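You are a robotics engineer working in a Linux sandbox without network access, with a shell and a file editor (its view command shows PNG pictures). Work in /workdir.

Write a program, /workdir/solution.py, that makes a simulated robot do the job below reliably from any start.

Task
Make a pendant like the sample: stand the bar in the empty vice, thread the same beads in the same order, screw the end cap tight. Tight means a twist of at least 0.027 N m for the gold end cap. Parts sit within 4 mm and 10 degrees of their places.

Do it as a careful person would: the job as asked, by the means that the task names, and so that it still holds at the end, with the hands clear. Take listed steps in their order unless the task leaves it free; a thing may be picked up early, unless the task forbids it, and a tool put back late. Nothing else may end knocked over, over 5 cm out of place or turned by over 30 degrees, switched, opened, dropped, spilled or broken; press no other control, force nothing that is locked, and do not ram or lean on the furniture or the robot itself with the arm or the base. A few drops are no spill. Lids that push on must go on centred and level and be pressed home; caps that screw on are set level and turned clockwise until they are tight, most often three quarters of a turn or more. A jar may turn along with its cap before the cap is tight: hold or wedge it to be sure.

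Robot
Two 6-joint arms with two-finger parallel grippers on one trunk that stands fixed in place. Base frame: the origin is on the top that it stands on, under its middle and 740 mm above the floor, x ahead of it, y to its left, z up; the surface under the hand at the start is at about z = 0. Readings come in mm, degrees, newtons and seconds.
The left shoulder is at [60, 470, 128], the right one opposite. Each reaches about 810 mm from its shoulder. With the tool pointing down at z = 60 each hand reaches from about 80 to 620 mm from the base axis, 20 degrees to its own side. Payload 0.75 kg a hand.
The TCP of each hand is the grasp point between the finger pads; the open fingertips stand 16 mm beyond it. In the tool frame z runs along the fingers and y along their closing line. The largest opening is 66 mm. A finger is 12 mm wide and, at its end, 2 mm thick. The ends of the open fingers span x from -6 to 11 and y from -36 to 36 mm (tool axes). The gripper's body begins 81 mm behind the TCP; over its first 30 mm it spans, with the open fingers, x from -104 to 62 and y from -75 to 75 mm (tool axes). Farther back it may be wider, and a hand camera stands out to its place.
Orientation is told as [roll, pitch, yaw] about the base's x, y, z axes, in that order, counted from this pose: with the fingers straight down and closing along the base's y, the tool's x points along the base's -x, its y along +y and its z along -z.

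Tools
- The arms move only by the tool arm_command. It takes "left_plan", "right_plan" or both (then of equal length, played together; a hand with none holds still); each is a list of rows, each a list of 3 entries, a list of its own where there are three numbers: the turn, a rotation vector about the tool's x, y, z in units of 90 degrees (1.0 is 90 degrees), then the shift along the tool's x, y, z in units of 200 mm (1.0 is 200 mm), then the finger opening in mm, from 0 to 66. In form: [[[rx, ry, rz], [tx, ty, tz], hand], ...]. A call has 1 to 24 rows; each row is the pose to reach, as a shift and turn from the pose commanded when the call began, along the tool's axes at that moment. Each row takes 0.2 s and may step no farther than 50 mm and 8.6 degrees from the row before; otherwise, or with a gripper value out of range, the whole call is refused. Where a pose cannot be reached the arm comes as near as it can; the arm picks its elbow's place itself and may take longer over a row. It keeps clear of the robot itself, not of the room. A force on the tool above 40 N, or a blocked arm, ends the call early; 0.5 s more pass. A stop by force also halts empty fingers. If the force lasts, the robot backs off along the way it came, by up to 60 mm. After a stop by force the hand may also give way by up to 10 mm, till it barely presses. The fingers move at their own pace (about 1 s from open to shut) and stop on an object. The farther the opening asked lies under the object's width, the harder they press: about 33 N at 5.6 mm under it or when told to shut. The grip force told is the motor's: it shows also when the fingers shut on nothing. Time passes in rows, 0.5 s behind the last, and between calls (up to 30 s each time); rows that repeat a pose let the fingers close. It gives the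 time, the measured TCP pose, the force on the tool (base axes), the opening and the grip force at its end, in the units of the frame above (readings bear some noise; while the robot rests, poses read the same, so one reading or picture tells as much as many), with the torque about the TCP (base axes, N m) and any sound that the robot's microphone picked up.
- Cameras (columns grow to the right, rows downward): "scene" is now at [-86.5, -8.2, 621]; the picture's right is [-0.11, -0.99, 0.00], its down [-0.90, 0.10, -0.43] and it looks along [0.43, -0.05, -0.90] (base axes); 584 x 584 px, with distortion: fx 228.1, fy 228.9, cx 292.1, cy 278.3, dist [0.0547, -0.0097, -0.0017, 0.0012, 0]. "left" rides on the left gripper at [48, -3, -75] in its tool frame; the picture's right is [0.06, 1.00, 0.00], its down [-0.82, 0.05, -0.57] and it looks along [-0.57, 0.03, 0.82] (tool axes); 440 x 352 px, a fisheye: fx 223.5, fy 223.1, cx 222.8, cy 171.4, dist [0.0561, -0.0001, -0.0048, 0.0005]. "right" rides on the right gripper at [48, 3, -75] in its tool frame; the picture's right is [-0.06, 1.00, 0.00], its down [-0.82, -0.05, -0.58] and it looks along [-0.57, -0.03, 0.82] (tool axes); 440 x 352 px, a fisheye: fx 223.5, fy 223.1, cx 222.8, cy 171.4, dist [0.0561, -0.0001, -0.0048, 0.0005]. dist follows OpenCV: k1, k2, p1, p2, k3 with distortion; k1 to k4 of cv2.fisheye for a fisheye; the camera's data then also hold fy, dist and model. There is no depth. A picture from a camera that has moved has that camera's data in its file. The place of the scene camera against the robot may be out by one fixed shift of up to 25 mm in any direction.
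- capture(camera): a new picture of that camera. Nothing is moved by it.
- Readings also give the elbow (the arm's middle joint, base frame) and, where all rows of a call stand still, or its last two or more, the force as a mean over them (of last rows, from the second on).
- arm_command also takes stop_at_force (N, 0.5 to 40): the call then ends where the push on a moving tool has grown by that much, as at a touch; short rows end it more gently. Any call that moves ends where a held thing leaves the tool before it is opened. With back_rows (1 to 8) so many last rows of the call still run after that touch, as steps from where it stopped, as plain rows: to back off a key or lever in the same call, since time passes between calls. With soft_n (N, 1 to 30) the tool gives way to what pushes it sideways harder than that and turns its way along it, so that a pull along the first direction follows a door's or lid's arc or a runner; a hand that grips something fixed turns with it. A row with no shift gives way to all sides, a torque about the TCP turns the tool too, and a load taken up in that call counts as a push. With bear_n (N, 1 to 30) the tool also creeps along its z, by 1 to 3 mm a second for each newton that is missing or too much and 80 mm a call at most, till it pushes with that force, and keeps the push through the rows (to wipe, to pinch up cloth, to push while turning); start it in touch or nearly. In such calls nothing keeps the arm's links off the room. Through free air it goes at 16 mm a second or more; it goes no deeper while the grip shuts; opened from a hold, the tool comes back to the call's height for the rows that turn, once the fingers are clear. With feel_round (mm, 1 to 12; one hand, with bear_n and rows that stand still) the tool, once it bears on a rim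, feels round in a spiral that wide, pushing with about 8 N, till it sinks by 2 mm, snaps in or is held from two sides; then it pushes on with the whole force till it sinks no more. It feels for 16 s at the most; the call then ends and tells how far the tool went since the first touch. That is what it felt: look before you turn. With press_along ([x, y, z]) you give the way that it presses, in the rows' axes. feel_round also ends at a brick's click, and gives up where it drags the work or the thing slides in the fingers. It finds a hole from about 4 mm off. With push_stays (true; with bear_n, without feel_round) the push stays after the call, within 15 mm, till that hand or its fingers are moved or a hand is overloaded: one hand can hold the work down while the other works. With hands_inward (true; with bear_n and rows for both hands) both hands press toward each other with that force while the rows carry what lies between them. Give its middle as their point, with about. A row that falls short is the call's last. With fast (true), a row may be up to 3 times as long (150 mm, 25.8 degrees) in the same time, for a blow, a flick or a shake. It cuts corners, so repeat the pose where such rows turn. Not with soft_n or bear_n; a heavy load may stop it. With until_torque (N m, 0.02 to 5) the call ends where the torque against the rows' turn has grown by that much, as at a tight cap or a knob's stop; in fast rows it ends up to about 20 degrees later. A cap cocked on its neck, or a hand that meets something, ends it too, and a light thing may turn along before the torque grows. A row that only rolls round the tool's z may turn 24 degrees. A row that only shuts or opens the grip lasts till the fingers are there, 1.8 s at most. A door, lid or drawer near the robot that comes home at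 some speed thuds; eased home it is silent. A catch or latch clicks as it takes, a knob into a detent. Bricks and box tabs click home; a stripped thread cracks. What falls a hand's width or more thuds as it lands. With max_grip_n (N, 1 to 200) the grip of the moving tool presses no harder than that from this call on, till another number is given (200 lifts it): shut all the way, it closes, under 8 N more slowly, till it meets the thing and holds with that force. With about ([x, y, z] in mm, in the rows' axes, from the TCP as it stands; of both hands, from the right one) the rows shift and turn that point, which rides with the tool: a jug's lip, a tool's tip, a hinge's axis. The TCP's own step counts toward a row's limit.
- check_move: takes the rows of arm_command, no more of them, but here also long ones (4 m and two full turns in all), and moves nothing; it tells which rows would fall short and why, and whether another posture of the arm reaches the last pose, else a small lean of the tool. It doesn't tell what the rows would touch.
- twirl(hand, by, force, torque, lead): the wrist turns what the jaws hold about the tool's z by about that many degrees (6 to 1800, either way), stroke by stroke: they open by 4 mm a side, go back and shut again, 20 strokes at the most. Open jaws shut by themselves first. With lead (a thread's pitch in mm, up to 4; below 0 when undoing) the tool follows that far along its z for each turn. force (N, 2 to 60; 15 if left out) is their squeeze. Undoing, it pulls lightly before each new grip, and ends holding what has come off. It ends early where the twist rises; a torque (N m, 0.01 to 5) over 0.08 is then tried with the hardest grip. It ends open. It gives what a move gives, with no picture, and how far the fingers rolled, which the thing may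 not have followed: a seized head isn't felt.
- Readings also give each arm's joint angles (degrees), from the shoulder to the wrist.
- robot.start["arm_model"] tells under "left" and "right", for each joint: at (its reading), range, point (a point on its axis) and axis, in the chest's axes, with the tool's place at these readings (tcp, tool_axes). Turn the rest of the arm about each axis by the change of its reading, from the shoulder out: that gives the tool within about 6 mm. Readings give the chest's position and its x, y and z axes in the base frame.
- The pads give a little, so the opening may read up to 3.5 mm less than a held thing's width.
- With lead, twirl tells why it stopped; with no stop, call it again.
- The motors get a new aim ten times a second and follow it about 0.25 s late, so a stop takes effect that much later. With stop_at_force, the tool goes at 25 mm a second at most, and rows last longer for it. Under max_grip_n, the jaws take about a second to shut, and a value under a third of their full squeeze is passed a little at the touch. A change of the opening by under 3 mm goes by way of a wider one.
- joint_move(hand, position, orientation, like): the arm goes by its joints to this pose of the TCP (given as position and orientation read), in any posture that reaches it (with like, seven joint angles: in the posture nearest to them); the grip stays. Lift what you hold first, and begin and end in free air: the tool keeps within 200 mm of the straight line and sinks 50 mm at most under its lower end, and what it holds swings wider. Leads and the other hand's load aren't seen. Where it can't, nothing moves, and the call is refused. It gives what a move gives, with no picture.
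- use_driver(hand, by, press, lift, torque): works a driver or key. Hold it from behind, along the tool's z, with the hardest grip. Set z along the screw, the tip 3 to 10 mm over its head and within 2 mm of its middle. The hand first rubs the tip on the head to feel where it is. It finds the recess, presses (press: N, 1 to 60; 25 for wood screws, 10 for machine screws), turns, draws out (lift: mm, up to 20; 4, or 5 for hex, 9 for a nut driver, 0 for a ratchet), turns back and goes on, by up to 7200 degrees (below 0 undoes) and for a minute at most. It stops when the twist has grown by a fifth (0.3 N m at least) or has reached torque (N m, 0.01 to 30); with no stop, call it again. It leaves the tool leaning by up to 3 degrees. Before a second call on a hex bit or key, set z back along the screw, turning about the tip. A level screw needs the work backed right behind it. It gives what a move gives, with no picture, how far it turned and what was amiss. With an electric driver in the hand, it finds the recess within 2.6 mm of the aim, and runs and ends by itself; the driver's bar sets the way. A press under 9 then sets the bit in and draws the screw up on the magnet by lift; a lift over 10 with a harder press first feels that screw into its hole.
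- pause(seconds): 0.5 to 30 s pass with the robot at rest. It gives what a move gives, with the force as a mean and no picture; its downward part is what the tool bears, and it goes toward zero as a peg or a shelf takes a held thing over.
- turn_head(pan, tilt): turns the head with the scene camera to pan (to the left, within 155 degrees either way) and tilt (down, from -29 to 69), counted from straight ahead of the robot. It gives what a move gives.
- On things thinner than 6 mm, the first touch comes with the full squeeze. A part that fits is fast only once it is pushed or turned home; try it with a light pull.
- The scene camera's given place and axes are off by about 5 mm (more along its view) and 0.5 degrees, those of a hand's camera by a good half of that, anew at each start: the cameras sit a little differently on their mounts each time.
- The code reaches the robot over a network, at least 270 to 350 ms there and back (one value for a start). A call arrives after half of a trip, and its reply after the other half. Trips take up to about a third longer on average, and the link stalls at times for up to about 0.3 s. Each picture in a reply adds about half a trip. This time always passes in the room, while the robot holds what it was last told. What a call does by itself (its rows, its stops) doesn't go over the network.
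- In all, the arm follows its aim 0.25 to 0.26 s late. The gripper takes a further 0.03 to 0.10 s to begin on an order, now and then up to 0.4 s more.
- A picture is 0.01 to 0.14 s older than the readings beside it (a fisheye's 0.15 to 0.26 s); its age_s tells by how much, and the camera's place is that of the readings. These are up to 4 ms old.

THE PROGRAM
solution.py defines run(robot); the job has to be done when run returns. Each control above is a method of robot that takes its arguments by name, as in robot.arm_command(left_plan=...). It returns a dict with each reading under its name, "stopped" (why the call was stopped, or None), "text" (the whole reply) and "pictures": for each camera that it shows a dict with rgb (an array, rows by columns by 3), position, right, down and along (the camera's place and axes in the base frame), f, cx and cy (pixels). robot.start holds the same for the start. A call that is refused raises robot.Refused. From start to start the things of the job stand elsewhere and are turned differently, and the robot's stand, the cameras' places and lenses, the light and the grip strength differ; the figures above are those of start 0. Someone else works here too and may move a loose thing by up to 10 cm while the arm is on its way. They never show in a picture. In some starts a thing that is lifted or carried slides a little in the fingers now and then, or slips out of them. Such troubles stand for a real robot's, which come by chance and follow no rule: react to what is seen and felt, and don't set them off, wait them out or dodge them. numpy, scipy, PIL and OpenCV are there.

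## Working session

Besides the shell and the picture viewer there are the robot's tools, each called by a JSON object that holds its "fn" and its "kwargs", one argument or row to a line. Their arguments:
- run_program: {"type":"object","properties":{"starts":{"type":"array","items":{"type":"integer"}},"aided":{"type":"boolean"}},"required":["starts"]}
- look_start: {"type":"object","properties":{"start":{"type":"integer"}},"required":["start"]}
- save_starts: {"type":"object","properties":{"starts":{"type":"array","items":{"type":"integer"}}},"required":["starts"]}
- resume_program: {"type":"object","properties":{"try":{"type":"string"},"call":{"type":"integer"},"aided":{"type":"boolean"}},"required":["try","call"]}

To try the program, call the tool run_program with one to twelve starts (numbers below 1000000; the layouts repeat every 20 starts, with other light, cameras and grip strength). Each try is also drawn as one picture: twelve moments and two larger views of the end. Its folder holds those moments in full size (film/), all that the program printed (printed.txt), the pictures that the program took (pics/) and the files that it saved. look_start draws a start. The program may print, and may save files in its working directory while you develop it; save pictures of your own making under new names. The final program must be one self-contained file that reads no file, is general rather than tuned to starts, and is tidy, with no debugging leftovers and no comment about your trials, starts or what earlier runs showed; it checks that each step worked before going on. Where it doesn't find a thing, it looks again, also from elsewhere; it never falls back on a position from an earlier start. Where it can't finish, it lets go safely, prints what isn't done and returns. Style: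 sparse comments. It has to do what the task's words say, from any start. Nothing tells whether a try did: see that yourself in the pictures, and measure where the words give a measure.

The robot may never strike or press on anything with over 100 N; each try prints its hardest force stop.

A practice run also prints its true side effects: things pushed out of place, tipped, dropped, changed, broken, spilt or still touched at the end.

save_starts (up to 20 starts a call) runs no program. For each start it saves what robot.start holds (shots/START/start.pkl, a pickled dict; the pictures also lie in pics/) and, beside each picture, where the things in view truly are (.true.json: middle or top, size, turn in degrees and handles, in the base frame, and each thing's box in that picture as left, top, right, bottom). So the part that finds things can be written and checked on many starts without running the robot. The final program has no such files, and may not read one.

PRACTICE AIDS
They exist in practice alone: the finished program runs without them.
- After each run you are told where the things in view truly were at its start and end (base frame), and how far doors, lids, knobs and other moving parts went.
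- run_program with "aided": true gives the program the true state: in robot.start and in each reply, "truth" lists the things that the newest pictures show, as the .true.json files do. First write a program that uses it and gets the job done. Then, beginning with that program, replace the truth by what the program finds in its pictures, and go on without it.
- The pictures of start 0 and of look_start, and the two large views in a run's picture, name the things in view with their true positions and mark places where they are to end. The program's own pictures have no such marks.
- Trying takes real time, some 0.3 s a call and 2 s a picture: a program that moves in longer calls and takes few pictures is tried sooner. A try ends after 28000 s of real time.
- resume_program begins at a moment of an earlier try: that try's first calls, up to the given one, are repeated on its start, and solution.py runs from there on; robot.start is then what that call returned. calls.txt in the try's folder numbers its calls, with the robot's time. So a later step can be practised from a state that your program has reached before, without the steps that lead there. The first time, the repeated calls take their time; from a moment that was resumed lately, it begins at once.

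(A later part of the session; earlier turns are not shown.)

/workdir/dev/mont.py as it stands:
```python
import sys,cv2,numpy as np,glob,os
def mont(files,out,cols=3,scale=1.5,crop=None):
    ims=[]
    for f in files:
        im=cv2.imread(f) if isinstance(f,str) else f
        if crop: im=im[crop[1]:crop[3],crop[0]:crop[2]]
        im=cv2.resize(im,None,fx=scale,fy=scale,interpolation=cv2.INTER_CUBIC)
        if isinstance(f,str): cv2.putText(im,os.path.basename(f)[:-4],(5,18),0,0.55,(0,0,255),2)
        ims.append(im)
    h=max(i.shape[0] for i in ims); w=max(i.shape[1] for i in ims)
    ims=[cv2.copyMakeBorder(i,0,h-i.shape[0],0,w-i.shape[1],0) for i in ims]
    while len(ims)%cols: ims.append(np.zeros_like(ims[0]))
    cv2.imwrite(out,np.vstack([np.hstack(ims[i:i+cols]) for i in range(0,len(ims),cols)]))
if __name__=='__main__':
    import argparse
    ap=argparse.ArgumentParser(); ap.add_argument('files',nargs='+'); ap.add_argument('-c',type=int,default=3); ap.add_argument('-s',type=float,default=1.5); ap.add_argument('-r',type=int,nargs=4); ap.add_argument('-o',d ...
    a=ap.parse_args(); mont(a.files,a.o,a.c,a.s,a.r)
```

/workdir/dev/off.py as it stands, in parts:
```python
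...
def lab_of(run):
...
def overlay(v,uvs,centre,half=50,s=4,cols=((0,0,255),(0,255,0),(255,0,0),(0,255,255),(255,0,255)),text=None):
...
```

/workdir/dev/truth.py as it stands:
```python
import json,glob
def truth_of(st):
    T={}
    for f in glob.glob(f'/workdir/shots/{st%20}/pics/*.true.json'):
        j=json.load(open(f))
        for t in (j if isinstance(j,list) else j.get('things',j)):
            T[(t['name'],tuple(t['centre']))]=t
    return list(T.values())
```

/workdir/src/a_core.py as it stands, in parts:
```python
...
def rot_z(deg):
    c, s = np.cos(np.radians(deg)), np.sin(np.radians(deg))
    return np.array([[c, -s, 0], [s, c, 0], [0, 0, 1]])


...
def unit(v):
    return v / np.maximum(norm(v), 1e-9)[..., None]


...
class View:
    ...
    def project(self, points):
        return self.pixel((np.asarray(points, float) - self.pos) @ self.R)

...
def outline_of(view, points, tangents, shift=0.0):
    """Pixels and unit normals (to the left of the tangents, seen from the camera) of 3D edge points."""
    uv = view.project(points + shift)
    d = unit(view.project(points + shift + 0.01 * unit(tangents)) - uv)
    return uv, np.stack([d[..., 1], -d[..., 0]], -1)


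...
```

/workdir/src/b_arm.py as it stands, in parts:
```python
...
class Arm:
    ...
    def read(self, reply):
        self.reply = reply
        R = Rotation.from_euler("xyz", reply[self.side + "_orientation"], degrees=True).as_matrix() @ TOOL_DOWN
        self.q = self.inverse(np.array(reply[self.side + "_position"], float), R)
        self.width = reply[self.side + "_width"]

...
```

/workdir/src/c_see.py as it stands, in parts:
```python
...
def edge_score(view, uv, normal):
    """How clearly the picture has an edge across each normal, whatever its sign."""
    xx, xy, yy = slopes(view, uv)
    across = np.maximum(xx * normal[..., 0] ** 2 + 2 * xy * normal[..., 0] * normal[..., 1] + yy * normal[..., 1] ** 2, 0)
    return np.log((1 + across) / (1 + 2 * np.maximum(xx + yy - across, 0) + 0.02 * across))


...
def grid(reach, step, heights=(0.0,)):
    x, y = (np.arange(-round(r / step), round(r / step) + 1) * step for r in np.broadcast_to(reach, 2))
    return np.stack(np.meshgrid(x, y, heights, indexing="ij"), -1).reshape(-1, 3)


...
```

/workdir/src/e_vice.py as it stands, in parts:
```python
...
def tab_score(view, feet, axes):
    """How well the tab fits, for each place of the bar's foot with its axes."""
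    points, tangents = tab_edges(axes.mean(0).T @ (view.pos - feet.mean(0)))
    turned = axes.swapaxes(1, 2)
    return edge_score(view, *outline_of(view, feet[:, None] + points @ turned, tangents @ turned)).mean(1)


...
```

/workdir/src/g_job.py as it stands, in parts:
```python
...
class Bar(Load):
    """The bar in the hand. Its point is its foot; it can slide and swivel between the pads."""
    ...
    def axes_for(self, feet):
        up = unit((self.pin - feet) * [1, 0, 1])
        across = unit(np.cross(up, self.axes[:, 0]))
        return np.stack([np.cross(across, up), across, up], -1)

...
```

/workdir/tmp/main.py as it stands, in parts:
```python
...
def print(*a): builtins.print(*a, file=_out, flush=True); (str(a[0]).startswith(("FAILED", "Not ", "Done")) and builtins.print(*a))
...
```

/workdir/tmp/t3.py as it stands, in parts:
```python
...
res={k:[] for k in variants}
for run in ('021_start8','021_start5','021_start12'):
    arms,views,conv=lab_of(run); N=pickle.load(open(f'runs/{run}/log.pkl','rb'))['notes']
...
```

{"fn": "run_program", "kwargs": {
  "starts": [20,21,24,26,29,30,33,36],
  "aided": true
}}

```text
start 20: the program ran to its end; ended at 1311 s after 774 calls; force stops 0; side effects: pendant end is still touched; picture: runs/027_start20/film.png
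truly, at the start (base frame, mm): bead vice middle [162.0, -145.0, 24.0], turned -174.0 degrees; pendant bar middle [181.0, -83.0, 57.0], turned 0.0 degrees; silver spacer bead middle [353.0, 113.0, 4.0], turned -138.0 degrees; teal drum bead middle [129.0, 76.0, 6.0], turned 56.0 degrees; purple drum bead middle [208.0, 12.0, 18.0], turned 43.0 degrees; orange drum bead middle [60.0, 158.0, 6.0], turned -55.0 degrees; blue drum bead middle [427.0, 78.0, 6.0], turned 4.0 degrees; silver spacer bead middle [281.0, 2.0, 16.0], turned 152.0 degrees; gold end cap middle [150.0, 28.0, 18.0], turned 80.0 degrees; sample pendant middle [260.0, -145.0, 64.0], turned -90.0 degrees; green drum bead middle [269.0, 106.0, 18.0], turned -90.0 degrees; pink drum bead middle [221.0, 150.0, 18.0], turned -90.0 degrees; beading board middle [221.0, -10.0, 13.0], turned -90.0 degrees
truly, at the end (base frame, mm): bead vice middle [162.0, -144.0, 24.0], turned -176.0 degrees; silver spacer bead middle [161.0, -145.0, 47.0], turned -132.0 degrees; teal drum bead middle [159.0, -145.0, 56.0], turned 130.0 degrees; purple drum bead middle [158.0, -146.0, 67.0], turned 45.0 degrees; orange drum bead middle [157.0, -146.0, 78.0], turned -69.0 degrees; blue drum bead middle [155.0, -146.0, 89.0], turned 3.0 degrees; silver spacer bead middle [154.0, -147.0, 98.0], turned 163.0 degrees; gold end cap middle [154.0, -147.0, 109.0], turned 88.0 degrees; sample pendant middle [260.0, -145.0, 64.0], turned -90.0 degrees; beading board middle [221.0, -10.0, 13.0], turned -90.0 degrees; green drum bead middle [269.0, 106.0, 18.0], turned -90.0 degrees; pink drum bead middle [221.0, 150.0, 18.0], turned -90.0 degrees
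FAILED ['run', 'run', 'close', 'screw', 'roll', 'send'] Mishap('stopped in row 1 (right hand): the held thing left the tool; the commanded pose is now the measured one')

start 21: the program ran to its end; ended at 320 s after 143 calls; force stops 0; side effects: none; picture: runs/027_start21/film.png
truly, at the start (base frame, mm): bead vice middle [183.0, -182.0, 12.0], turned -89.0 degrees; pendant bar middle [269.0, 133.0, 57.0], turned -180.0 degrees; silver spacer bead middle [159.0, 44.0, 16.0], turned 0.0 degrees; teal drum bead middle [350.0, 42.0, 6.0], turned -32.0 degrees; purple drum bead middle [154.0, 1.0, 18.0], turned 143.0 degrees; orange drum bead middle [324.0, -22.0, 6.0], turned -175.0 degrees; blue drum bead middle [440.0, -97.0, 6.0], turned -151.0 degrees; silver spacer bead middle [89.0, -53.0, 4.0], turned 83.0 degrees; gold end cap middle [302.0, -98.0, 18.0], turned 74.0 degrees; beading board middle [229.0, 60.0, 13.0], turned 90.0 degrees; pink drum bead middle [229.0, -100.0, 18.0], turned 90.0 degrees; green drum bead middle [181.0, -56.0, 18.0], turned 90.0 degrees; sample pendant middle [190.0, 195.0, 64.0], turned 90.0 degrees
truly, at the end (base frame, mm): bead vice middle [183.0, -182.0, 12.0], turned -88.0 degrees; pendant bar middle [184.0, -185.0, 26.0], turned -177.0 degrees; teal drum bead middle [350.0, 42.0, 6.0], turned -32.0 degrees; purple drum bead middle [154.0, 1.0, 18.0], turned 143.0 degrees; orange drum bead middle [324.0, -22.0, 6.0], turned -175.0 degrees; silver spacer bead middle [89.0, -53.0, 4.0], turned 83.0 degrees; gold end cap middle [302.0, -98.0, 18.0], turned 74.0 degrees; pink drum bead middle [229.0, -100.0, 18.0], turned 90.0 degrees; green drum bead middle [181.0, -56.0, 18.0], turned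 90.0 degrees; beading board middle [229.0, 60.0, 13.0], turned 90.0 degrees; sample pendant middle [190.0, 195.0, 64.0], turned 90.0 degrees
FAILED ['run', 'run'] Trouble('the bar does not stand in the vice')

start 24: the program ran to its end; ended at 1314 s after 808 calls; force stops 0; side effects: none; picture: runs/027_start24/film.png
truly, at the start (base frame, mm): bead vice middle [282.0, 103.0, 19.0], turned -77.0 degrees; pendant bar middle [219.0, 133.0, 57.0], turned 180.0 degrees; silver spacer bead middle [135.0, -145.0, 4.0], turned -103.0 degrees; teal drum bead middle [123.0, 49.0, 18.0], turned 173.0 degrees; purple drum bead middle [357.0, -168.0, 6.0], turned -141.0 degrees; orange drum bead middle [320.0, -156.0, 6.0], turned -54.0 degrees; blue drum bead middle [121.0, -9.0, 18.0], turned -78.0 degrees; silver spacer bead middle [51.0, -196.0, 4.0], turned 130.0 degrees; gold end cap middle [146.0, 248.0, 18.0], turned -16.0 degrees; pink drum bead middle [179.0, -100.0, 18.0], turned 90.0 degrees; sample pendant middle [140.0, 195.0, 64.0], turned 90.0 degrees; beading board middle [179.0, 60.0, 13.0], turned 90.0 degrees; green drum bead middle [131.0, -56.0, 18.0], turned 90.0 degrees
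truly, at the end (base frame, mm): bead vice middle [292.0, 104.0, 12.0], turned -82.0 degrees; silver spacer bead middle [294.0, 104.0, 86.0], turned -28.0 degrees; teal drum bead middle [293.0, 104.0, 43.0], turned 162.0 degrees; purple drum bead middle [293.0, 104.0, 54.0], turned -141.0 degrees; orange drum bead middle [293.0, 104.0, 65.0], turned -25.0 degrees; blue drum bead middle [294.0, 104.0, 76.0], turned -118.0 degrees; gold end cap middle [294.0, 104.0, 97.0], turned 17.0 degrees; sample pendant middle [140.0, 195.0, 64.0], turned 90.0 degrees; pink drum bead middle [179.0, -100.0, 18.0], turned 90.0 degrees; beading board middle [179.0, 60.0, 13.0], turned 90.0 degrees
Done: the cap took a twist of 0.048 N m.

start 26: the program ran to its end; ended at 235 s after 102 calls; force stops 0; side effects: none; picture: runs/027_start26/film.png
truly, at the start (base frame, mm): bead vice middle [102.0, -219.0, 12.0], turned 165.0 degrees; pendant bar middle [269.0, 33.0, 57.0], turned 180.0 degrees; silver spacer bead middle [274.0, -150.0, 16.0], turned 77.0 degrees; teal drum bead middle [426.0, -69.0, 6.0], turned -13.0 degrees; purple drum bead middle [291.0, -45.0, 18.0], turned 88.0 degrees; orange drum bead middle [107.0, -157.0, 6.0], turned 147.0 degrees; blue drum bead middle [221.0, 187.0, 6.0], turned 18.0 degrees; silver spacer bead middle [85.0, -108.0, 4.0], turned -85.0 degrees; gold end cap middle [307.0, -97.0, 18.0], turned 73.0 degrees; sample pendant middle [190.0, 95.0, 64.0], turned 90.0 degrees; beading board middle [229.0, -40.0, 13.0], turned 90.0 degrees; green drum bead middle [181.0, -156.0, 18.0], turned 90.0 degrees; pink drum bead middle [229.0, -200.0, 18.0], turned 90.0 degrees
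truly, at the end (base frame, mm): bead vice middle [102.0, -219.0, 12.0], turned 165.0 degrees; pendant bar middle [135.0, -235.0, 18.0], turned 21.0 degrees; silver spacer bead middle [274.0, -150.0, 16.0], turned 77.0 degrees; purple drum bead middle [291.0, -45.0, 18.0], turned 88.0 degrees; orange drum bead middle [107.0, -157.0, 6.0], turned 147.0 degrees; blue drum bead middle [221.0, 187.0, 6.0], turned 18.0 degrees; silver spacer bead middle [85.0, -108.0, 4.0], turned -85.0 degrees; gold end cap middle [307.0, -97.0, 18.0], turned 73.0 degrees; green drum bead middle [181.0, -156.0, 18.0], turned 90.0 degrees; pink drum bead middle [229.0, -200.0, 18.0], turned 90.0 degrees; beading board middle [229.0, -40.0, 13.0], turned 90.0 degrees; sample pendant middle [190.0, 95.0, 64.0], turned 90.0 degrees
FAILED ['run', 'run'] Trouble('the bar does not stand in the vice')

start 29: the program ran to its end; ended at 1440 s after 901 calls; force stops 0; side effects: none; picture: runs/027_start29/film.png
truly, at the start (base frame, mm): bead vice middle [147.0, -136.0, 12.0], turned 137.0 degrees; pendant bar middle [219.0, 183.0, 57.0], turned 180.0 degrees; silver spacer bead middle [297.0, 31.0, 4.0], turned 20.0 degrees; teal drum bead middle [119.0, 146.0, 18.0], turned 158.0 degrees; purple drum bead middle [333.0, 120.0, 6.0], turned -136.0 degrees; orange drum bead middle [250.0, 175.0, 18.0], turned -63.0 degrees; blue drum bead middle [222.0, -30.0, 18.0], turned -85.0 degrees; silver spacer bead middle [290.0, 210.0, 4.0], turned -142.0 degrees; gold end cap middle [187.0, 70.0, 18.0], turned -139.0 degrees; beading board middle [179.0, 110.0, 13.0], turned 90.0 degrees; pink drum bead middle [179.0, -50.0, 18.0], turned 90.0 degrees; green drum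 bead middle [131.0, -6.0, 18.0], turned 90.0 degrees; sample pendant middle [140.0, 245.0, 64.0], turned 90.0 degrees
truly, at the end (base frame, mm): bead vice middle [68.0, -180.0, 12.0], turned 111.0 degrees; pendant bar middle [68.0, -180.0, 54.0], turned 109.0 degrees; silver spacer bead middle [68.0, -181.0, 34.0], turned 29.0 degrees; teal drum bead middle [68.0, -180.0, 43.0], turned 164.0 degrees; purple drum bead middle [68.0, -180.0, 54.0], turned -151.0 degrees; orange drum bead middle [68.0, -180.0, 65.0], turned -147.0 degrees; blue drum bead middle [68.0, -180.0, 76.0], turned -105.0 degrees; silver spacer bead middle [68.0, -180.0, 86.0], turned 161.0 degrees; gold end cap middle [68.0, -180.0, 97.0], turned -162.0 degrees; sample pendant middle [140.0, 245.0, 64.0], turned 90.0 degrees; beading board middle [179.0, 110.0, 13.0], turned 90.0 degrees; pink drum bead middle [179.0, -50.0, 18.0], turned 90.0 degrees
Done: the cap took a twist of 0.047 N m.

start 30: the program ran to its end; ended at 547 s after 293 calls; force stops 0; side effects: none; picture: runs/027_start30/film.png
truly, at the start (base frame, mm): bead vice middle [376.0, 142.0, 12.0], turned 43.0 degrees; pendant bar middle [269.0, 133.0, 57.0], turned 180.0 degrees; silver spacer bead middle [387.0, 79.0, 4.0], turned 177.0 degrees; teal drum bead middle [162.0, -201.0, 6.0], turned -72.0 degrees; purple drum bead middle [187.0, 43.0, 18.0], turned -33.0 degrees; orange drum bead middle [84.0, -5.0, 6.0], turned 170.0 degrees; blue drum bead middle [324.0, -63.0, 6.0], turned -152.0 degrees; silver spacer bead middle [48.0, -131.0, 4.0], turned 162.0 degrees; gold end cap middle [197.0, -106.0, 18.0], turned -103.0 degrees; pink drum bead middle [229.0, -100.0, 18.0],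 turned 90.0 degrees; sample pendant middle [190.0, 195.0, 64.0], turned 90.0 degrees; green drum bead middle [181.0, -56.0, 18.0], turned 90.0 degrees; beading board middle [229.0, 60.0, 13.0], turned 90.0 degrees
truly, at the end (base frame, mm): bead vice middle [376.0, 142.0, 12.0], turned 44.0 degrees; pendant bar middle [376.0, 142.0, 54.0], turned -137.0 degrees; teal drum bead middle [376.0, 142.0, 44.0], turned -60.0 degrees; purple drum bead middle [376.0, 141.0, 55.0], turned -3.0 degrees; orange drum bead middle [84.0, -5.0, 6.0], turned 170.0 degrees; blue drum bead middle [324.0, -63.0, 6.0], turned -152.0 degrees; silver spacer bead middle [48.0, -131.0, 4.0], turned 162.0 degrees; gold end cap middle [197.0, -106.0, 18.0], turned -103.0 degrees; beading board middle [229.0, 60.0, 13.0], turned 90.0 degrees; sample pendant middle [190.0, 195.0, 64.0], turned 90.0 degrees; pink drum bead middle [229.0, -100.0, 18.0], turned 90.0 degrees; green drum bead middle [181.0, -56.0, 18.0], turned 90.0 degrees
FAILED ['run', 'run', 'thread', 'fetch', 'examine', 'look_at', 'cheapest'] Trouble('there is no way to look there')

start 33: the program ran to its end; ended at 1696 s after 1116 calls; force stops 0; side effects: none; picture: runs/027_start33/film.png
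truly, at the start (base frame, mm): bead vice middle [165.0, -72.0, 18.0], turned -71.0 degrees; pendant bar middle [231.0, -133.0, 57.0], turned 0.0 degrees; silver spacer bead middle [226.0, -110.0, 16.0], turned -97.0 degrees; teal drum bead middle [470.0, 72.0, 6.0], turned 161.0 degrees; purple drum bead middle [156.0, 97.0, 6.0], turned 100.0 degrees; orange drum bead middle [194.0, -197.0, 18.0], turned 96.0 degrees; blue drum bead middle [419.0, 3.0, 6.0], turned -48.0 degrees; silver spacer bead middle [338.0, -15.0, 16.0], turned -179.0 degrees; gold end cap middle [306.0, -112.0, 18.0], turned 155.0 degrees; green drum bead middle [319.0, 56.0, 18.0], turned -90.0 degrees; pink drum bead middle [271.0, 100.0, 18.0], turned -90.0 degrees; sample pendant middle [310.0, -195.0, 64.0], turned -90.0 degrees; beading board middle [271.0, -60.0, 13.0], turned -90.0 degrees
truly, at the end (base frame, mm): bead vice middle [155.0, -72.0, 12.0], turned -122.0 degrees; silver spacer bead middle [156.0, -72.0, 34.0], turned -167.0 degrees; teal drum bead middle [157.0, -72.0, 43.0], turned 88.0 degrees; purple drum bead middle [157.0, -72.0, 54.0], turned 45.0 degrees; orange drum bead middle [157.0, -72.0, 65.0], turned 56.0 degrees; blue drum bead middle [157.0, -73.0, 76.0], turned 136.0 degrees; silver spacer bead middle [158.0, -73.0, 86.0], turned 65.0 degrees; gold end cap middle [158.0, -74.0, 97.0], turned 119.0 degrees; sample pendant middle [310.0, -195.0, 64.0], turned -90.0 degrees; pink drum bead middle [271.0, 100.0, 18.0], turned -90.0 degrees; beading board middle [271.0, -60.0, 13.0], turned -90.0 degrees; green drum bead middle [319.0, 56.0, 18.0], turned -90.0 degrees
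Done: the cap took a twist of 0.047 N m.

start 36: the program ran to its end; ended at 122 s after 45 calls; force stops 0; side effects: none; picture: runs/027_start36/film.png
truly, at the start (base frame, mm): bead vice middle [97.0, -336.0, 18.0], turned -109.0 degrees; pendant bar middle [198.0, -43.0, 57.0], turned -180.0 degrees; teal drum bead middle [324.0, -209.0, 6.0], turned -154.0 degrees; purple drum bead middle [381.0, -244.0, 6.0], turned 133.0 degrees; orange drum bead middle [303.0, -142.0, 6.0], turned 144.0 degrees; blue drum bead middle [13.0, -150.0, 6.0], turned -106.0 degrees; silver spacer bead middle [286.0, 117.0, 4.0], turned -63.0 degrees; gold end cap middle [223.0, 158.0, 6.0], turned -9.0 degrees; pink drum bead middle [159.0, -276.0, 18.0], turned 90.0 degrees; green drum bead middle [111.0, -232.0, 18.0], turned 90.0 degrees; beading board middle [158.0, -116.0, 13.0], turned 90.0 degrees
truly, at the end (base frame, mm): bead vice middle [97.0, -336.0, 18.0], turned -109.0 degrees; pendant bar middle [198.0, -43.0, 57.0], turned -180.0 degrees; teal drum bead middle [324.0, -209.0, 6.0], turned -154.0 degrees; purple drum bead middle [381.0, -244.0, 6.0], turned 133.0 degrees; orange drum bead middle [303.0, -142.0, 6.0], turned 144.0 degrees; blue drum bead middle [13.0, -150.0, 6.0], turned -106.0 degrees; gold end cap middle [223.0, 158.0, 6.0], turned -9.0 degrees; pink drum bead middle [159.0, -276.0, 18.0], turned 90.0 degrees; green drum bead middle [111.0, -232.0, 18.0], turned 90.0 degrees; beading board middle [158.0, -116.0, 13.0], turned 90.0 degrees; sample pendant middle [118.0, 19.0, 64.0], turned 90.0 degrees
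FAILED ['run', 'run', 'level_vice', 'cheapest'] Trouble('there is no way to take hold of the vice')
```

```bash
cd /workdir; for s in 21 26; do echo == $s; tail -n +3 runs/027_start$s/out.txt | cut -c1-150; done; for s in 20 24 29 33; do echo == $s; sed -n '/examine.* gold/,$p' runs/027_start$s/out.txt | grep -v "grip screw" | cut -c1-210; done
```

```text
== 21
vice 17 [ 178.52 -181.86   23.5    90.89   -0.      0.  ] [ 179 -182   12] y-89 t0
bar plan left -180 lean 28
  grip take_bar 1.9 21.1
vice 20 [ 180.35 -184.98   23.47   92.12   -0.      0.  ] [ 179 -182   12] y-89 t0
  bar seen 21 [16.54  0.   36.15] 29.3 [ 179 -176   77] y-88 t12
  bar seen 22 [22.82 -0.4  32.62] 41.8 [ 180 -177   72] y-88 t13
  bar [ 5.83  1.99 -1.36]
  bar [ 5.09  1.29 -1.45]
  bar [3.22 1.   0.17]
  bar [4.01 1.53 0.25]
  bar seen 23 [19.1   0.   33.27] 36.0 [ 178 -177   72] y-87 t25
  bar [4.62 1.45 0.45]
  bar seen 24 [27.48  0.4  27.8 ] 53.4 [ 178 -177   69] y-88 t19
  bar [ 4.22  0.2  -1.46]
  bar [ 3.6  -0.82 -1.66]
  bar [ 4.27 -1.52 -0.86]
  bar seen 25 [26.49  0.4  19.08] 66.5 [ 181 -173   69] y-88 t37
  bar seen 26 [32.61  0.   21.31] 67.1 [ 179 -173   61] y-89 t50
  bar [ 5.    2.18 -0.25]
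  bar [ 4.79  2.23 -2.6 ]
  bar [ 6.72  1.91 -1.73]
  bar [-10.23   0.97  -4.76]
  bar [-9.86  1.2  -0.96]
  bar seen 27 [29.83  0.   22.74] 62.9 [ 179 -171   72] y-89 t56
  bar [ 4.87  0.16 -3.8 ]
  bar [ 7.93  0.05 -5.47]
  bar [-9.65 -1.84 -6.12]
  bar [-10.13  -2.5   -0.91]
  bar seen 28 [29.37  0.   24.75] 59.5 [ 180 -172   70] y-89 t60
  bar [ 5.76 -0.78 -5.36]
  bar [ 8.62  0.06 -7.24]
  bar [-8.66  1.   -8.42]
stations {'right': (0, 60)}
  rod 31 [ 2.5  0.  72.5] 0.02 [ 180 -185   26] y-177 t90
FAILED ['run', 'run'] Trouble('the bar does not stand in the vice')
== 26
vice 17 [ 107.2  -220.11   22.59  -13.98   -0.      0.  ] [ 106 -220   12] y165 t0
bar plan right 0 lean 0
  grip take_bar 1.7 30.3
vice 20 [ 107.11 -220.45   22.56  -14.08    0.      0.01] [ 106 -220   12] y165 t0
  bar seen 21 [ 3.76  0.8  41.2 ] 0.5 [ 100 -218   75] y-15 t12
  bar seen 22 [ 3.78  0.   42.7 ] 0.5 [ 102 -216   81] y17 t9
  bar [-4.49  0.41 -0.72]
  bar [-5.11  2.15 -1.  ]
  bar seen 23 [ 4.98 -0.8  42.69] 2.6 [ 101 -216   81] y24 t9
  bar [-5.09  0.52 -0.98]
  bar [-5.43  1.4  -1.06]
  bar seen 24 [14.68  0.8  44.76] 17.3 [ 102 -217   81] y37 t5
  bar [-5.12  1.08 -4.21]
  bar [-7.29  0.65 -4.73]
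  bar [  9.74   2.33 -11.65]
stations {'right': (0, 75)}
  rod 27 [-2.4 -4.8 72.5] -0.07 [ 139 -236   18] y21 t114
FAILED ['run', 'run'] Trouble('the bar does not stand in the vice')
== 20
examine 98 r gold [154.8  22.8  18.5] [0.2  0.21] [207 -25  18] y89 t0
sought gold [('pink', 175, [227.0, 150.0, 18.0]), ('green', 99, [273.0, 106.0, 18.0]), ('gold', 74, [206.0, -25.0, 18.0])]
examine 104 r gold [206.2 -25.8  18.5] [2.42 2.02] [207 -25  18] y89 t0
  grip close/fetch/pick 10.5 32.6
  caught True 1.0 [-5.53  0.42  0.13] [ 0.23 -0.14  3.  ] [ 165 -145  115] y89 t1
  peck 110 [0.8 0.7] IN  2.2 rod [ 0.2 -1.  73.5] 0.7 load [ 2.6  0.2 11.2] 0.7
  grip close/screw/grip_cap 10.9 16.8
  stroke 587 -151 1.3 [-0.2 -1.1  0. ] [ 168 -145  111] y90 t0 [ 167 -145   24] y-174 t0
  grip close/screw/grip_cap 10.9 16.3
  stroke 618 -151 1.4 [-0.2 -0.5  0. ] [ 168 -145  111] y165 t0 [ 167 -145   24] y-174 t0
  grip close/screw/grip_cap 10.9 16.5
  stroke 651 -151 1.6 [-0.1 -0.2  0. ] [ 168 -145  111] y-117 t0 [ 168 -145   24] y-174 t0
  grip close/screw/grip_cap 10.9 16.7
  stroke 679 -151 1.2 [ 0.4 -0.2  0. ] [ 168 -145  110] y-38 t0 [ 168 -144   24] y-174 t0
  grip close/screw/grip_cap 10.9 16.2
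  stroke 721 -151 1.4 [0.1 0.2 0. ] [ 168 -144  110] y28 t0 [ 168 -144   24] y-175 t0
  grip close/screw/grip_cap 10.7 16.6
  stroke 758 -151 1.4 [0.2 2.8 0. ] [ 168 -142  109] y102 t1 [ 168 -144   24] y-175 t0
  !! 773 arm_command stopped in row 1 (right hand): the held thing left the tool; the commanded pose is now the measured one [] close/screw
FAILED ['run', 'run', 'close', 'screw', 'roll', 'send'] Mishap('stopped in row 1 (right hand): the held thing left the tool; the commanded pose is now the measured one')
== 24
examine 101 l gold [136.  249.5  18.5] [1.56 2.07] [133 250  18] y-16 t0
  grip close/fetch/pick 10.5 28.1
examine 103 l gold [378.9  -0.3   6.5] [2.21 1.2 ] [377   2   6] y18 t0
  grip close/fetch/pick 10.5 27.6
  caught True 0.9000000000000001 [3.99 1.71 0.05] [-0.01  0.39  1.3 ] [283 107  99] y17 t1
  peck 109 [ 0.8 -0.6] IN  1.2 rod [-0.5  0.8 72. ] 0.7 load [ 1.9  0.1 11.3] 1.0
  grip close/screw/grip_cap 10.5 18.4
  stroke 607 -150 1.5 [-1.6  2.   0. ] [281 108  99] y17 t0 [281 108  12] y-77 t0
  grip close/screw/grip_cap 10.5 18.1
  stroke 642 -150 1.7 [2.4 3.  0. ] [285 109  99] y89 t3 [282 108  12] y-78 t0
  grip close/screw/grip_cap 10.7 17.0
  stroke 678 -150 1.6 [0.9 2.  0. ] [284 108  99] y165 t1 [282 108  12] y-78 t0
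  grip close/screw/grip_cap 10.9 18.2
  stroke 713 -150 1.8 [0.6 1.6 0. ] [283 108  98] y-127 t1 [282 108  12] y-78 t0
  grip close/screw/grip_cap 10.9 17.2
  stroke 755 -150 1.9 [1.5 1.6 0. ] [284 108  98] y-58 t2 [282 108  12] y-78 t0
  screwed 1457 0.075 [0.04 0.07 0.07 0.04 0.03 0.04 0.05 0.06 0.07 0.04 0.06 0.02 0.06 0.03 0.05 0.05 0.03] [284 107  97] y15 t2 [282 109  12] y-82 t0
Done: the cap took a twist of 0.048 N m.
== 29
examine 111 r gold [179.2  71.5  18.5] [2.51 2.22] [179  69  18] y-139 t0
  grip close/fetch/pick 10.5 32.8
  caught True 0.9000000000000001 [-3.85  1.75 -0.03] [ 0.32 -0.35  4.27] [  59 -182  103] y-140 t1
  peck 117 [-1.  -0.2] IN  3.3 rod [ 0.1 -0.7 72.5] 0.7 load [ 0.4  0.3 11.5] 0.3
  grip close/screw/grip_cap 10.9 16.6
  stroke 680 -151 1.6 [-0.6 -5.   0. ] [  61 -184   99] y-140 t1 [  61 -183   12] y132 t0
  grip close/screw/grip_cap 10.9 15.9
  stroke 718 -151 1.6 [-2.  -5.4  0. ] [  59 -184   99] y-63 t2 [  61 -183   12] y132 t0
  grip close/screw/grip_cap 10.9 16.5
  stroke 757 -151 1.8 [-0.5 -3.9  0. ] [  61 -183   99] y7 t0 [  61 -182   12] y132 t0
  grip close/screw/grip_cap 10.9 16.5
  stroke 797 -151 1.7 [-0.2 -3.5  0. ] [  61 -183   98] y79 t0 [  61 -182   12] y132 t0
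  grip close/screw/grip_cap 10.9 16.8
  stroke 837 -151 1.7 [-1.6 -4.5  0. ] [  59 -184   98] y147 t1 [  61 -182   12] y132 t0
  grip close/screw/grip_cap 10.9 16.9
  stroke 877 -151 1.6 [-1.1 -3.1  0. ] [  60 -183   97] y-141 t1 [  60 -182   12] y129 t0
  screwed 1497 0.083 [0.06 0.05 0.04 0.02 0.07 0.05 0.07 0.02 0.04 0.05 0.05 0.03 0.08 0.05 0.04 0.04 0.08] [  61 -180   98] y-164 t1 [  60 -180   12] y111 t0
Done: the cap took a twist of 0.047 N m.
== 33
examine 143 r gold [187.4 -42.1  18.5] [0.07 0.22] [ 305 -113   18] y155 t0
examine 145 r gold [ 304.5 -113.3   18.5] [2.59 2.42] [ 305 -113   18] y155 t0
  grip close/fetch/pick 10.5 33.3
  caught True 1.0 [-3.69  0.96  0.11] [-1.58 -1.12  1.59] [157 -70 103] y171 t3
  peck 151 [0.3 1.4] IN  -0.4 rod [ 3.5 -0.  73. ] 0.8 load [ 0.8  0.7 10.4] 0.5
  grip close/screw/grip_cap 10.8 16.8
  stroke 916 -151 1.6 [ 4.8 -1.2  0. ] [160 -74  99] y172 t2 [158 -75  12] y-70 t0
  grip close/screw/grip_cap 10.8 16.6
  stroke 950 -151 1.7 [ 2.2 -1.6  0. ] [157 -73  99] y-105 t0 [158 -75  12] y-70 t0
  grip close/screw/grip_cap 10.8 16.6
  stroke 985 -151 1.6 [-0.5 -2.6  0. ] [154 -75  98] y-27 t2 [157 -73  12] y-70 t0
  grip close/screw/grip_cap 10.8 16.9
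  stroke 1019 -151 1.6 [ 2.  -1.4  0. ] [157 -73  98] y50 t0 [157 -73  12] y-70 t0
  grip close/screw/grip_cap 10.8 16.6
  stroke 1051 -151 1.8 [ 2.  -1.4  0. ] [157 -73  98] y130 t0 [157 -73  12] y-70 t0
  grip close/screw/grip_cap 10.5 16.9
  stroke 1074 -151 1.7 [ 2.8 -0.8  0. ] [157 -73  97] y-151 t0 [157 -73  12] y-70 t0
  screwed 1515 0.123 [0.05 0.08 0.03 0.02 0.08 0.06 0.03 0.06 0.05 0.05 0.03 0.05 0.05 0.03 0.06 0.02 0.04] [155 -71  98] y116 t0 [154 -72  12] y-122 t0
Done: the cap took a twist of 0.047 N m.
```

```bash
cd /workdir && cat > tmp/t1.py <<'EOF'
exec(open('dev/off.py').read())
ims=[]
for run,idx in (('027_start26',(19,20,21,23)),('027_start21',(19,20,21,22)),('027_start29',(19,20)),('027_start24',(21,22))):
    arms,views,conv=lab_of(run)
    for i in idx:
        v=views[i]; p,R=v.tool
        ims.append(overlay(v,[],v.project(p+R@np.array([12,0,35])),40,4,text=f'{run} {i} {v.tag}'))
mont(ims,'tmp/m.png',4,1)
EOF
python tmp/t1.py; for s in 29 24 20 33 30; do echo == $s; sed -n '3,/stations/p' runs/027_start$s/out.txt | cut -c1-130; done
```

```text
== 29
vice 22 [  60.97 -181.52   23.62  133.11    0.      0.  ] [  61 -182   12] y133 t0
bar plan right -140 lean 35
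  grip take_bar 1.5 33.1
vice 25 [  61.09 -181.77   23.65  133.63    0.      0.  ] [  61 -182   12] y133 t0
  bar seen 26 [15.63  0.4  37.9 ] 26.6 [  66 -187   75] y130 t11
  bar [-4.47 -0.85 -1.62]
  bar [-5.17 -0.31 -2.01]
  bar [-6.48 -0.11 -3.35]
  bar [  8.1    0.46 -10.3 ]
stations {'right': (0, 75)}
== 24
vice 17 [276.39 107.05  30.88 103.78   0.52  14.28] [272 108  19] y-77 t14
  grip level_vice 27.5 27.9
vice 18 [282.94 108.27  23.81 104.04  -0.     0.  ] [282 109  12] y-77 t0
bar plan left 0 lean 0
  grip take_bar 1.7 28.5
vice 21 [282.71 108.27  23.67 104.18  -0.     0.  ] [282 109  12] y-77 t0
  bar seen 22 [ 3.65  0.   40.23] 0.1 [282 101  80] y103 t12
  bar [-5.29  0.33 -2.71]
  bar [-6.92 -0.53 -3.97]
  bar [  6.94  -0.31 -13.36]
stations {'left': (0, -60)}
== 20
vice 17 [ 166.86 -145.46   34.56    6.47   -0.      0.  ] [ 167 -145   24] y-174 t0
bar plan right 0 lean 0
  grip take_bar 1.5 32.4
vice 20 [ 166.91 -145.2    34.49    5.9    -0.      0.  ] [ 167 -145   24] y-174 t0
  bar seen 21 [ 3.1   0.4  39.89] -0.8 [ 175 -144   90] y7 t12
  bar [ 5.21 -0.09 -2.17]
  bar [ 6.9   0.6  -4.47]
  bar [ -7.85   0.61 -12.01]
stations {'right': (0, 75)}
== 33
vice 18 [160.99 -72.45  28.66 109.81   0.04 -12.88] [164 -73  18] y-71 t13
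  grip level_vice 35.9 33.2
vice 19 [154.99 -74.12  23.89 109.92  -0.     0.  ] [155 -74  12] y-71 t0
bar plan right 0 lean 0
  grip take_bar 1.6 33.1
vice 22 [154.93 -73.8   23.79 110.09   0.     0.  ] [155 -74  12] y-71 t0
  bar seen 23 [ 4.01  0.4  39.56] 1.9 [153 -67  79] y110 t12
  bar [ 5.82 -0.25  0.78]
  bar [ 5.91 -0.72 -0.35]
  bar [ 6.35 -1.29 -0.35]
  bar seen 24 [ 3.64  0.8  40.58] 1.2 [154 -68  77] y110 t10
  bar [ 5.56 -0.62 -1.4 ]
  bar [ 5.68 -0.83 -1.37]
  bar seen 25 [ 2.45  0.4  40.6 ] -0.8 [155 -67  79] y110 t11
  bar [ 5.17  0.41 -1.29]
  bar [ 5.67  0.06 -1.33]
  bar seen 26 [ 3.67  0.4  39.12] 1.3 [154 -68  78] y110 t13
  bar [4.49 0.17 0.49]
  bar [ 6.06 -1.07  0.14]
  bar [ 6.35 -1.52  0.18]
  bar seen 27 [ 2.5   0.8  40.65] -0.7 [154 -67  77] y110 t11
  bar [ 5.8  -0.58 -1.47]
  bar [ 6.   -0.81 -1.39]
  bar seen 28 [ 3.72  0.4  39.16] 1.4 [154 -67  78] y110 t13
  bar [4.31 2.22 0.45]
  bar [ 5.76  0.61 -0.31]
  bar [ 6.34  0.33 -0.17]
  bar seen 29 [ 3.74  0.8  40.16] 1.4 [155 -68  78] y110 t11
  bar [ 4.98 -0.94 -0.95]
  bar [ 5.81 -2.02 -0.83]
  bar seen 30 [ 2.55  0.8  40.19] -0.7 [155 -67  78] y110 t11
  bar [ 5.26  1.02 -0.83]
  bar [ 6.01  0.12 -0.82]
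  bar seen 31 [ 3.36  0.8  39.2 ] 0.8 [155 -67  78] y110 t13
  bar [ 5.26 -0.53 -0.02]
  bar [ 5.82 -1.16 -0.17]
  bar seen 32 [ 3.76  0.8  39.7 ] 1.5 [155 -67  77] y110 t11
  bar [ 4.52  2.03 -2.64]
  bar [ 7.38  2.34 -3.03]
  bar [ -6.07   2.66 -13.15]
stations {'left': (9, 30), 'right': (0, 75)}
== 30
vice 17 [377.68 137.55  23.19  41.71   0.     0.  ] [378 138  12] y43 t0
bar plan left 0 lean 0
  grip take_bar 1.9 19.8
vice 20 [377.64 137.42  23.05  42.4    0.     0.  ] [378 138  12] y43 t0
  bar seen 21 [ 1.92  0.4  41.39] -1.4 [379 141  78] y-136 t13
  bar [ 4.45  0.23 -3.19]
  bar [ 7.48  0.47 -4.09]
  bar [ 0.59 -0.63 -7.12]
  bar seen 22 [11.94  0.4  40.62] 16.0 [386 145  82] y-137 t31
  bar [ 5.68  0.6  -3.74]
  bar [ 8.35 -1.54 -4.53]
  bar [ -4.87  -0.1  -13.4 ]
stations {'left': (0, -45)}
```

View /workdir/tmp/m.png

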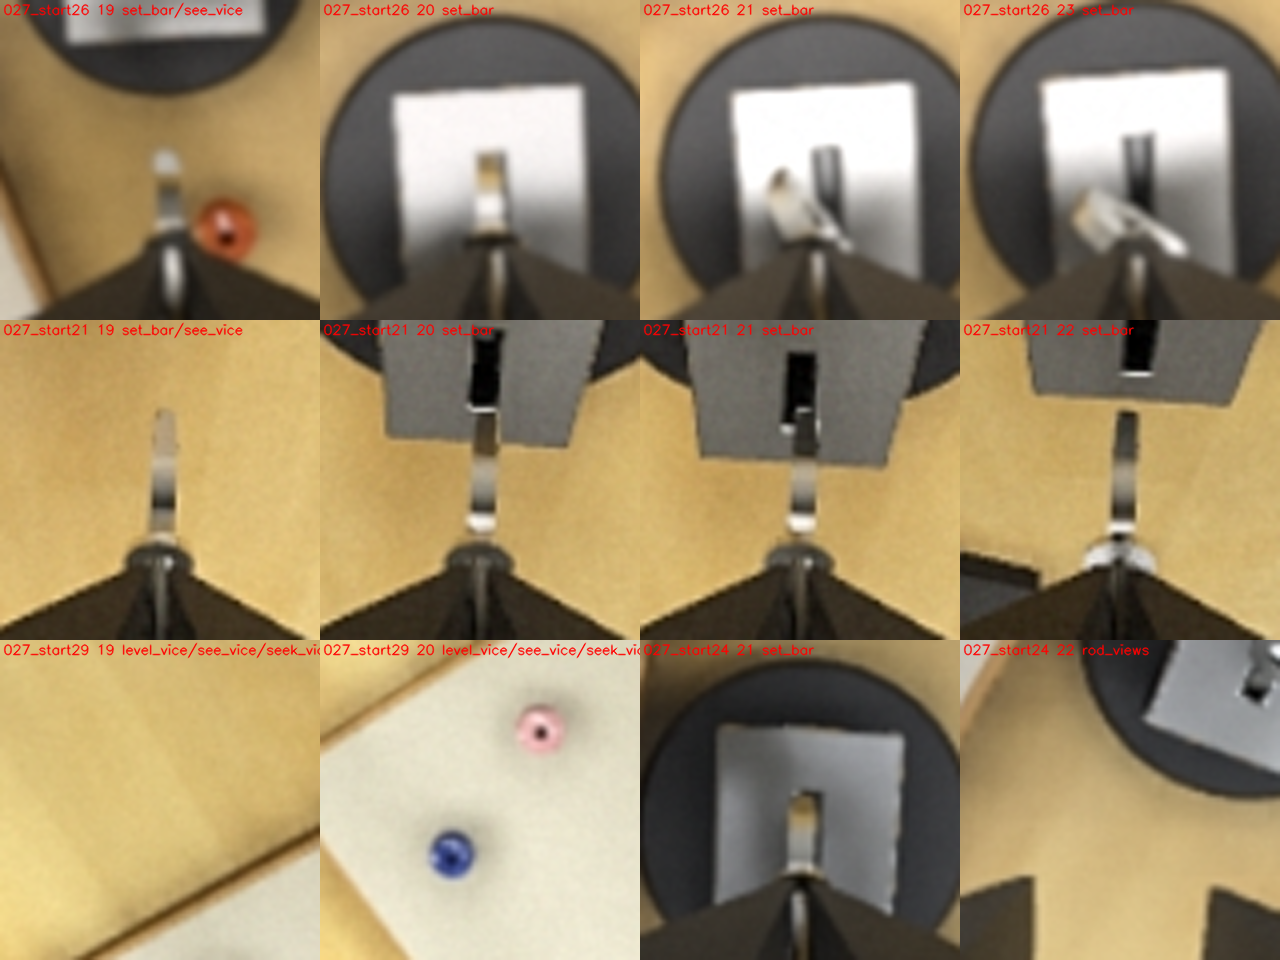

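```bash
cd /workdir && cat > tmp/t1.py <<'EOF'
exec(open('dev/off.py').read())
import re
def collar_score(view,feet,axes,r=4.6,h=17.):
    mid=feet+axes[...,2]*h; up=axes[...,2][:,None]; sight=unit(mid-view.pos)[:,None]
    side=unit(np.cross(up,sight)); front=np.cross(up,side)
    t=np.radians(np.arange(0,360,15))[:,None]; out=np.cos(t)*side+np.sin(t)*front
    pts=mid[:,None]+r*out+up*np.sign((out*sight).sum(-1,keepdims=True))
    return edge_score(view,*outline_of(view,pts,np.cross(up,out))).mean(1)
rows=[];ims=[]
for run in ['021_start12','021_start5','022_start3','026_start8','026_start9','027_start21','027_start29','027_start30','027_start33','027_start24']:
    arms,views,conv=lab_of(run); txt=open(f'runs/{run}/out.txt').read()
    turn,lean=map(int,re.findall(r'bar plan \S+ (\S+) lean (.*)',txt)[0]); out=[]
    for v in [v for v in views if 'set_bar' in v.tag and 'seek' not in v.tag][:5]:
        T=[t for t in v.truth if t['name'].startswith('pendant')]
        if not T: continue
        p,R=v.tool; up=-np.array([np.sin(np.radians(lean)),0,np.cos(np.radians(lean))]); ac=np.array([-up[2],0,up[0]])
        b=Bar.__new__(Bar); b.axes=np.stack([ac,np.cross(up,ac),up],-1)@rot_z(0); b.point=np.array([3.5,0,13])-up*27.5; b.pin=b.point+up*32
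        if turn%180: b.axes=b.axes@rot_z(-turn)
        G=grid((12,2.4),0.4); P=b.point+G@np.array([np.cross(up,[0,1,0]),[0,1,0],-up]); P=b.pin+unit(P-b.pin)*32
        A=R@b.axes_for(P); F=p+P@R.T; tilt=np.degrees(np.arccos(A[:,2,2]))
        tab=tab_score(v,F,A); col=collar_score(v,F,A)
        ext=tab_score(v,F+R[:,0]*3-A[...,2]*3,A)
        res=[tilt[s.argmax()] for s in (tab,col,tab+col,tab-0.5*ext+col,tab-0.5*ext+2*col)]
        out.append(f"t{T[0]['tilt']}:"+'/'.join(f'{r:.0f}' for r in res)+f' y{P[tab.argmax(),1]:.1f}'); rows.append(np.array(res)-T[0]['tilt'])
    print(run,lean,*out,sep='  ')
print(np.median(np.abs(rows),0),np.percentile(np.abs(rows),85,0))
EOF
python tmp/t1.py
```

```text
021_start12  0  t0:8/4/4/20/4 y0.0  t7:18/3/3/3/3 y-1.2
021_start5  0  t1:20/6/20/11/11 y1.5  t12:9/5/6/5/5 y1.9
022_start3  0  t1:1/7/6/9/7 y-0.4  t16:17/7/7/15/7 y-1.2
026_start8  0  t1:11/6/11/11/11 y0.4  t9:2/15/2/2/2 y0.0  t8:3/14/15/13/13 y0.4  t8:5/13/13/26/13 y0.0  t8:0/13/13/0/13 y0.8
026_start9  20  t3:13/14/13/13/14 y0.4
027_start21  28  t7:12/25/23/23/24 y0.0  t12:30/32/31/30/31 y0.4  t13:32/33/33/33/33 y0.4  t25:22/41/46/45/45 y0.0  t19:39/35/39/37/37 y0.4
027_start29  35  t35:26/14/18/17/17 y0.4  t11:8/14/14/20/21 y0.4
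027_start30  0  t1:15/7/8/8/8 y2.3  t13:27/20/18/22/20 y-0.4  t31:29/15/15/16/15 y0.4
027_start33  0  t0:10/19/10/10/18 y0.4  t12:12/5/12/12/12 y0.4  t10:10/9/9/9/9 y0.8  t11:9/8/9/9/8 y0.4  t13:12/5/12/12/11 y0.4
027_start24  0  t0:1/7/6/21/21 y-0.4  t12:32/5/4/8/8 y-0.4
[7.13 6.87 6.9  8.97 7.13] [16.87 17.38 18.46 18.39 18.32]
```

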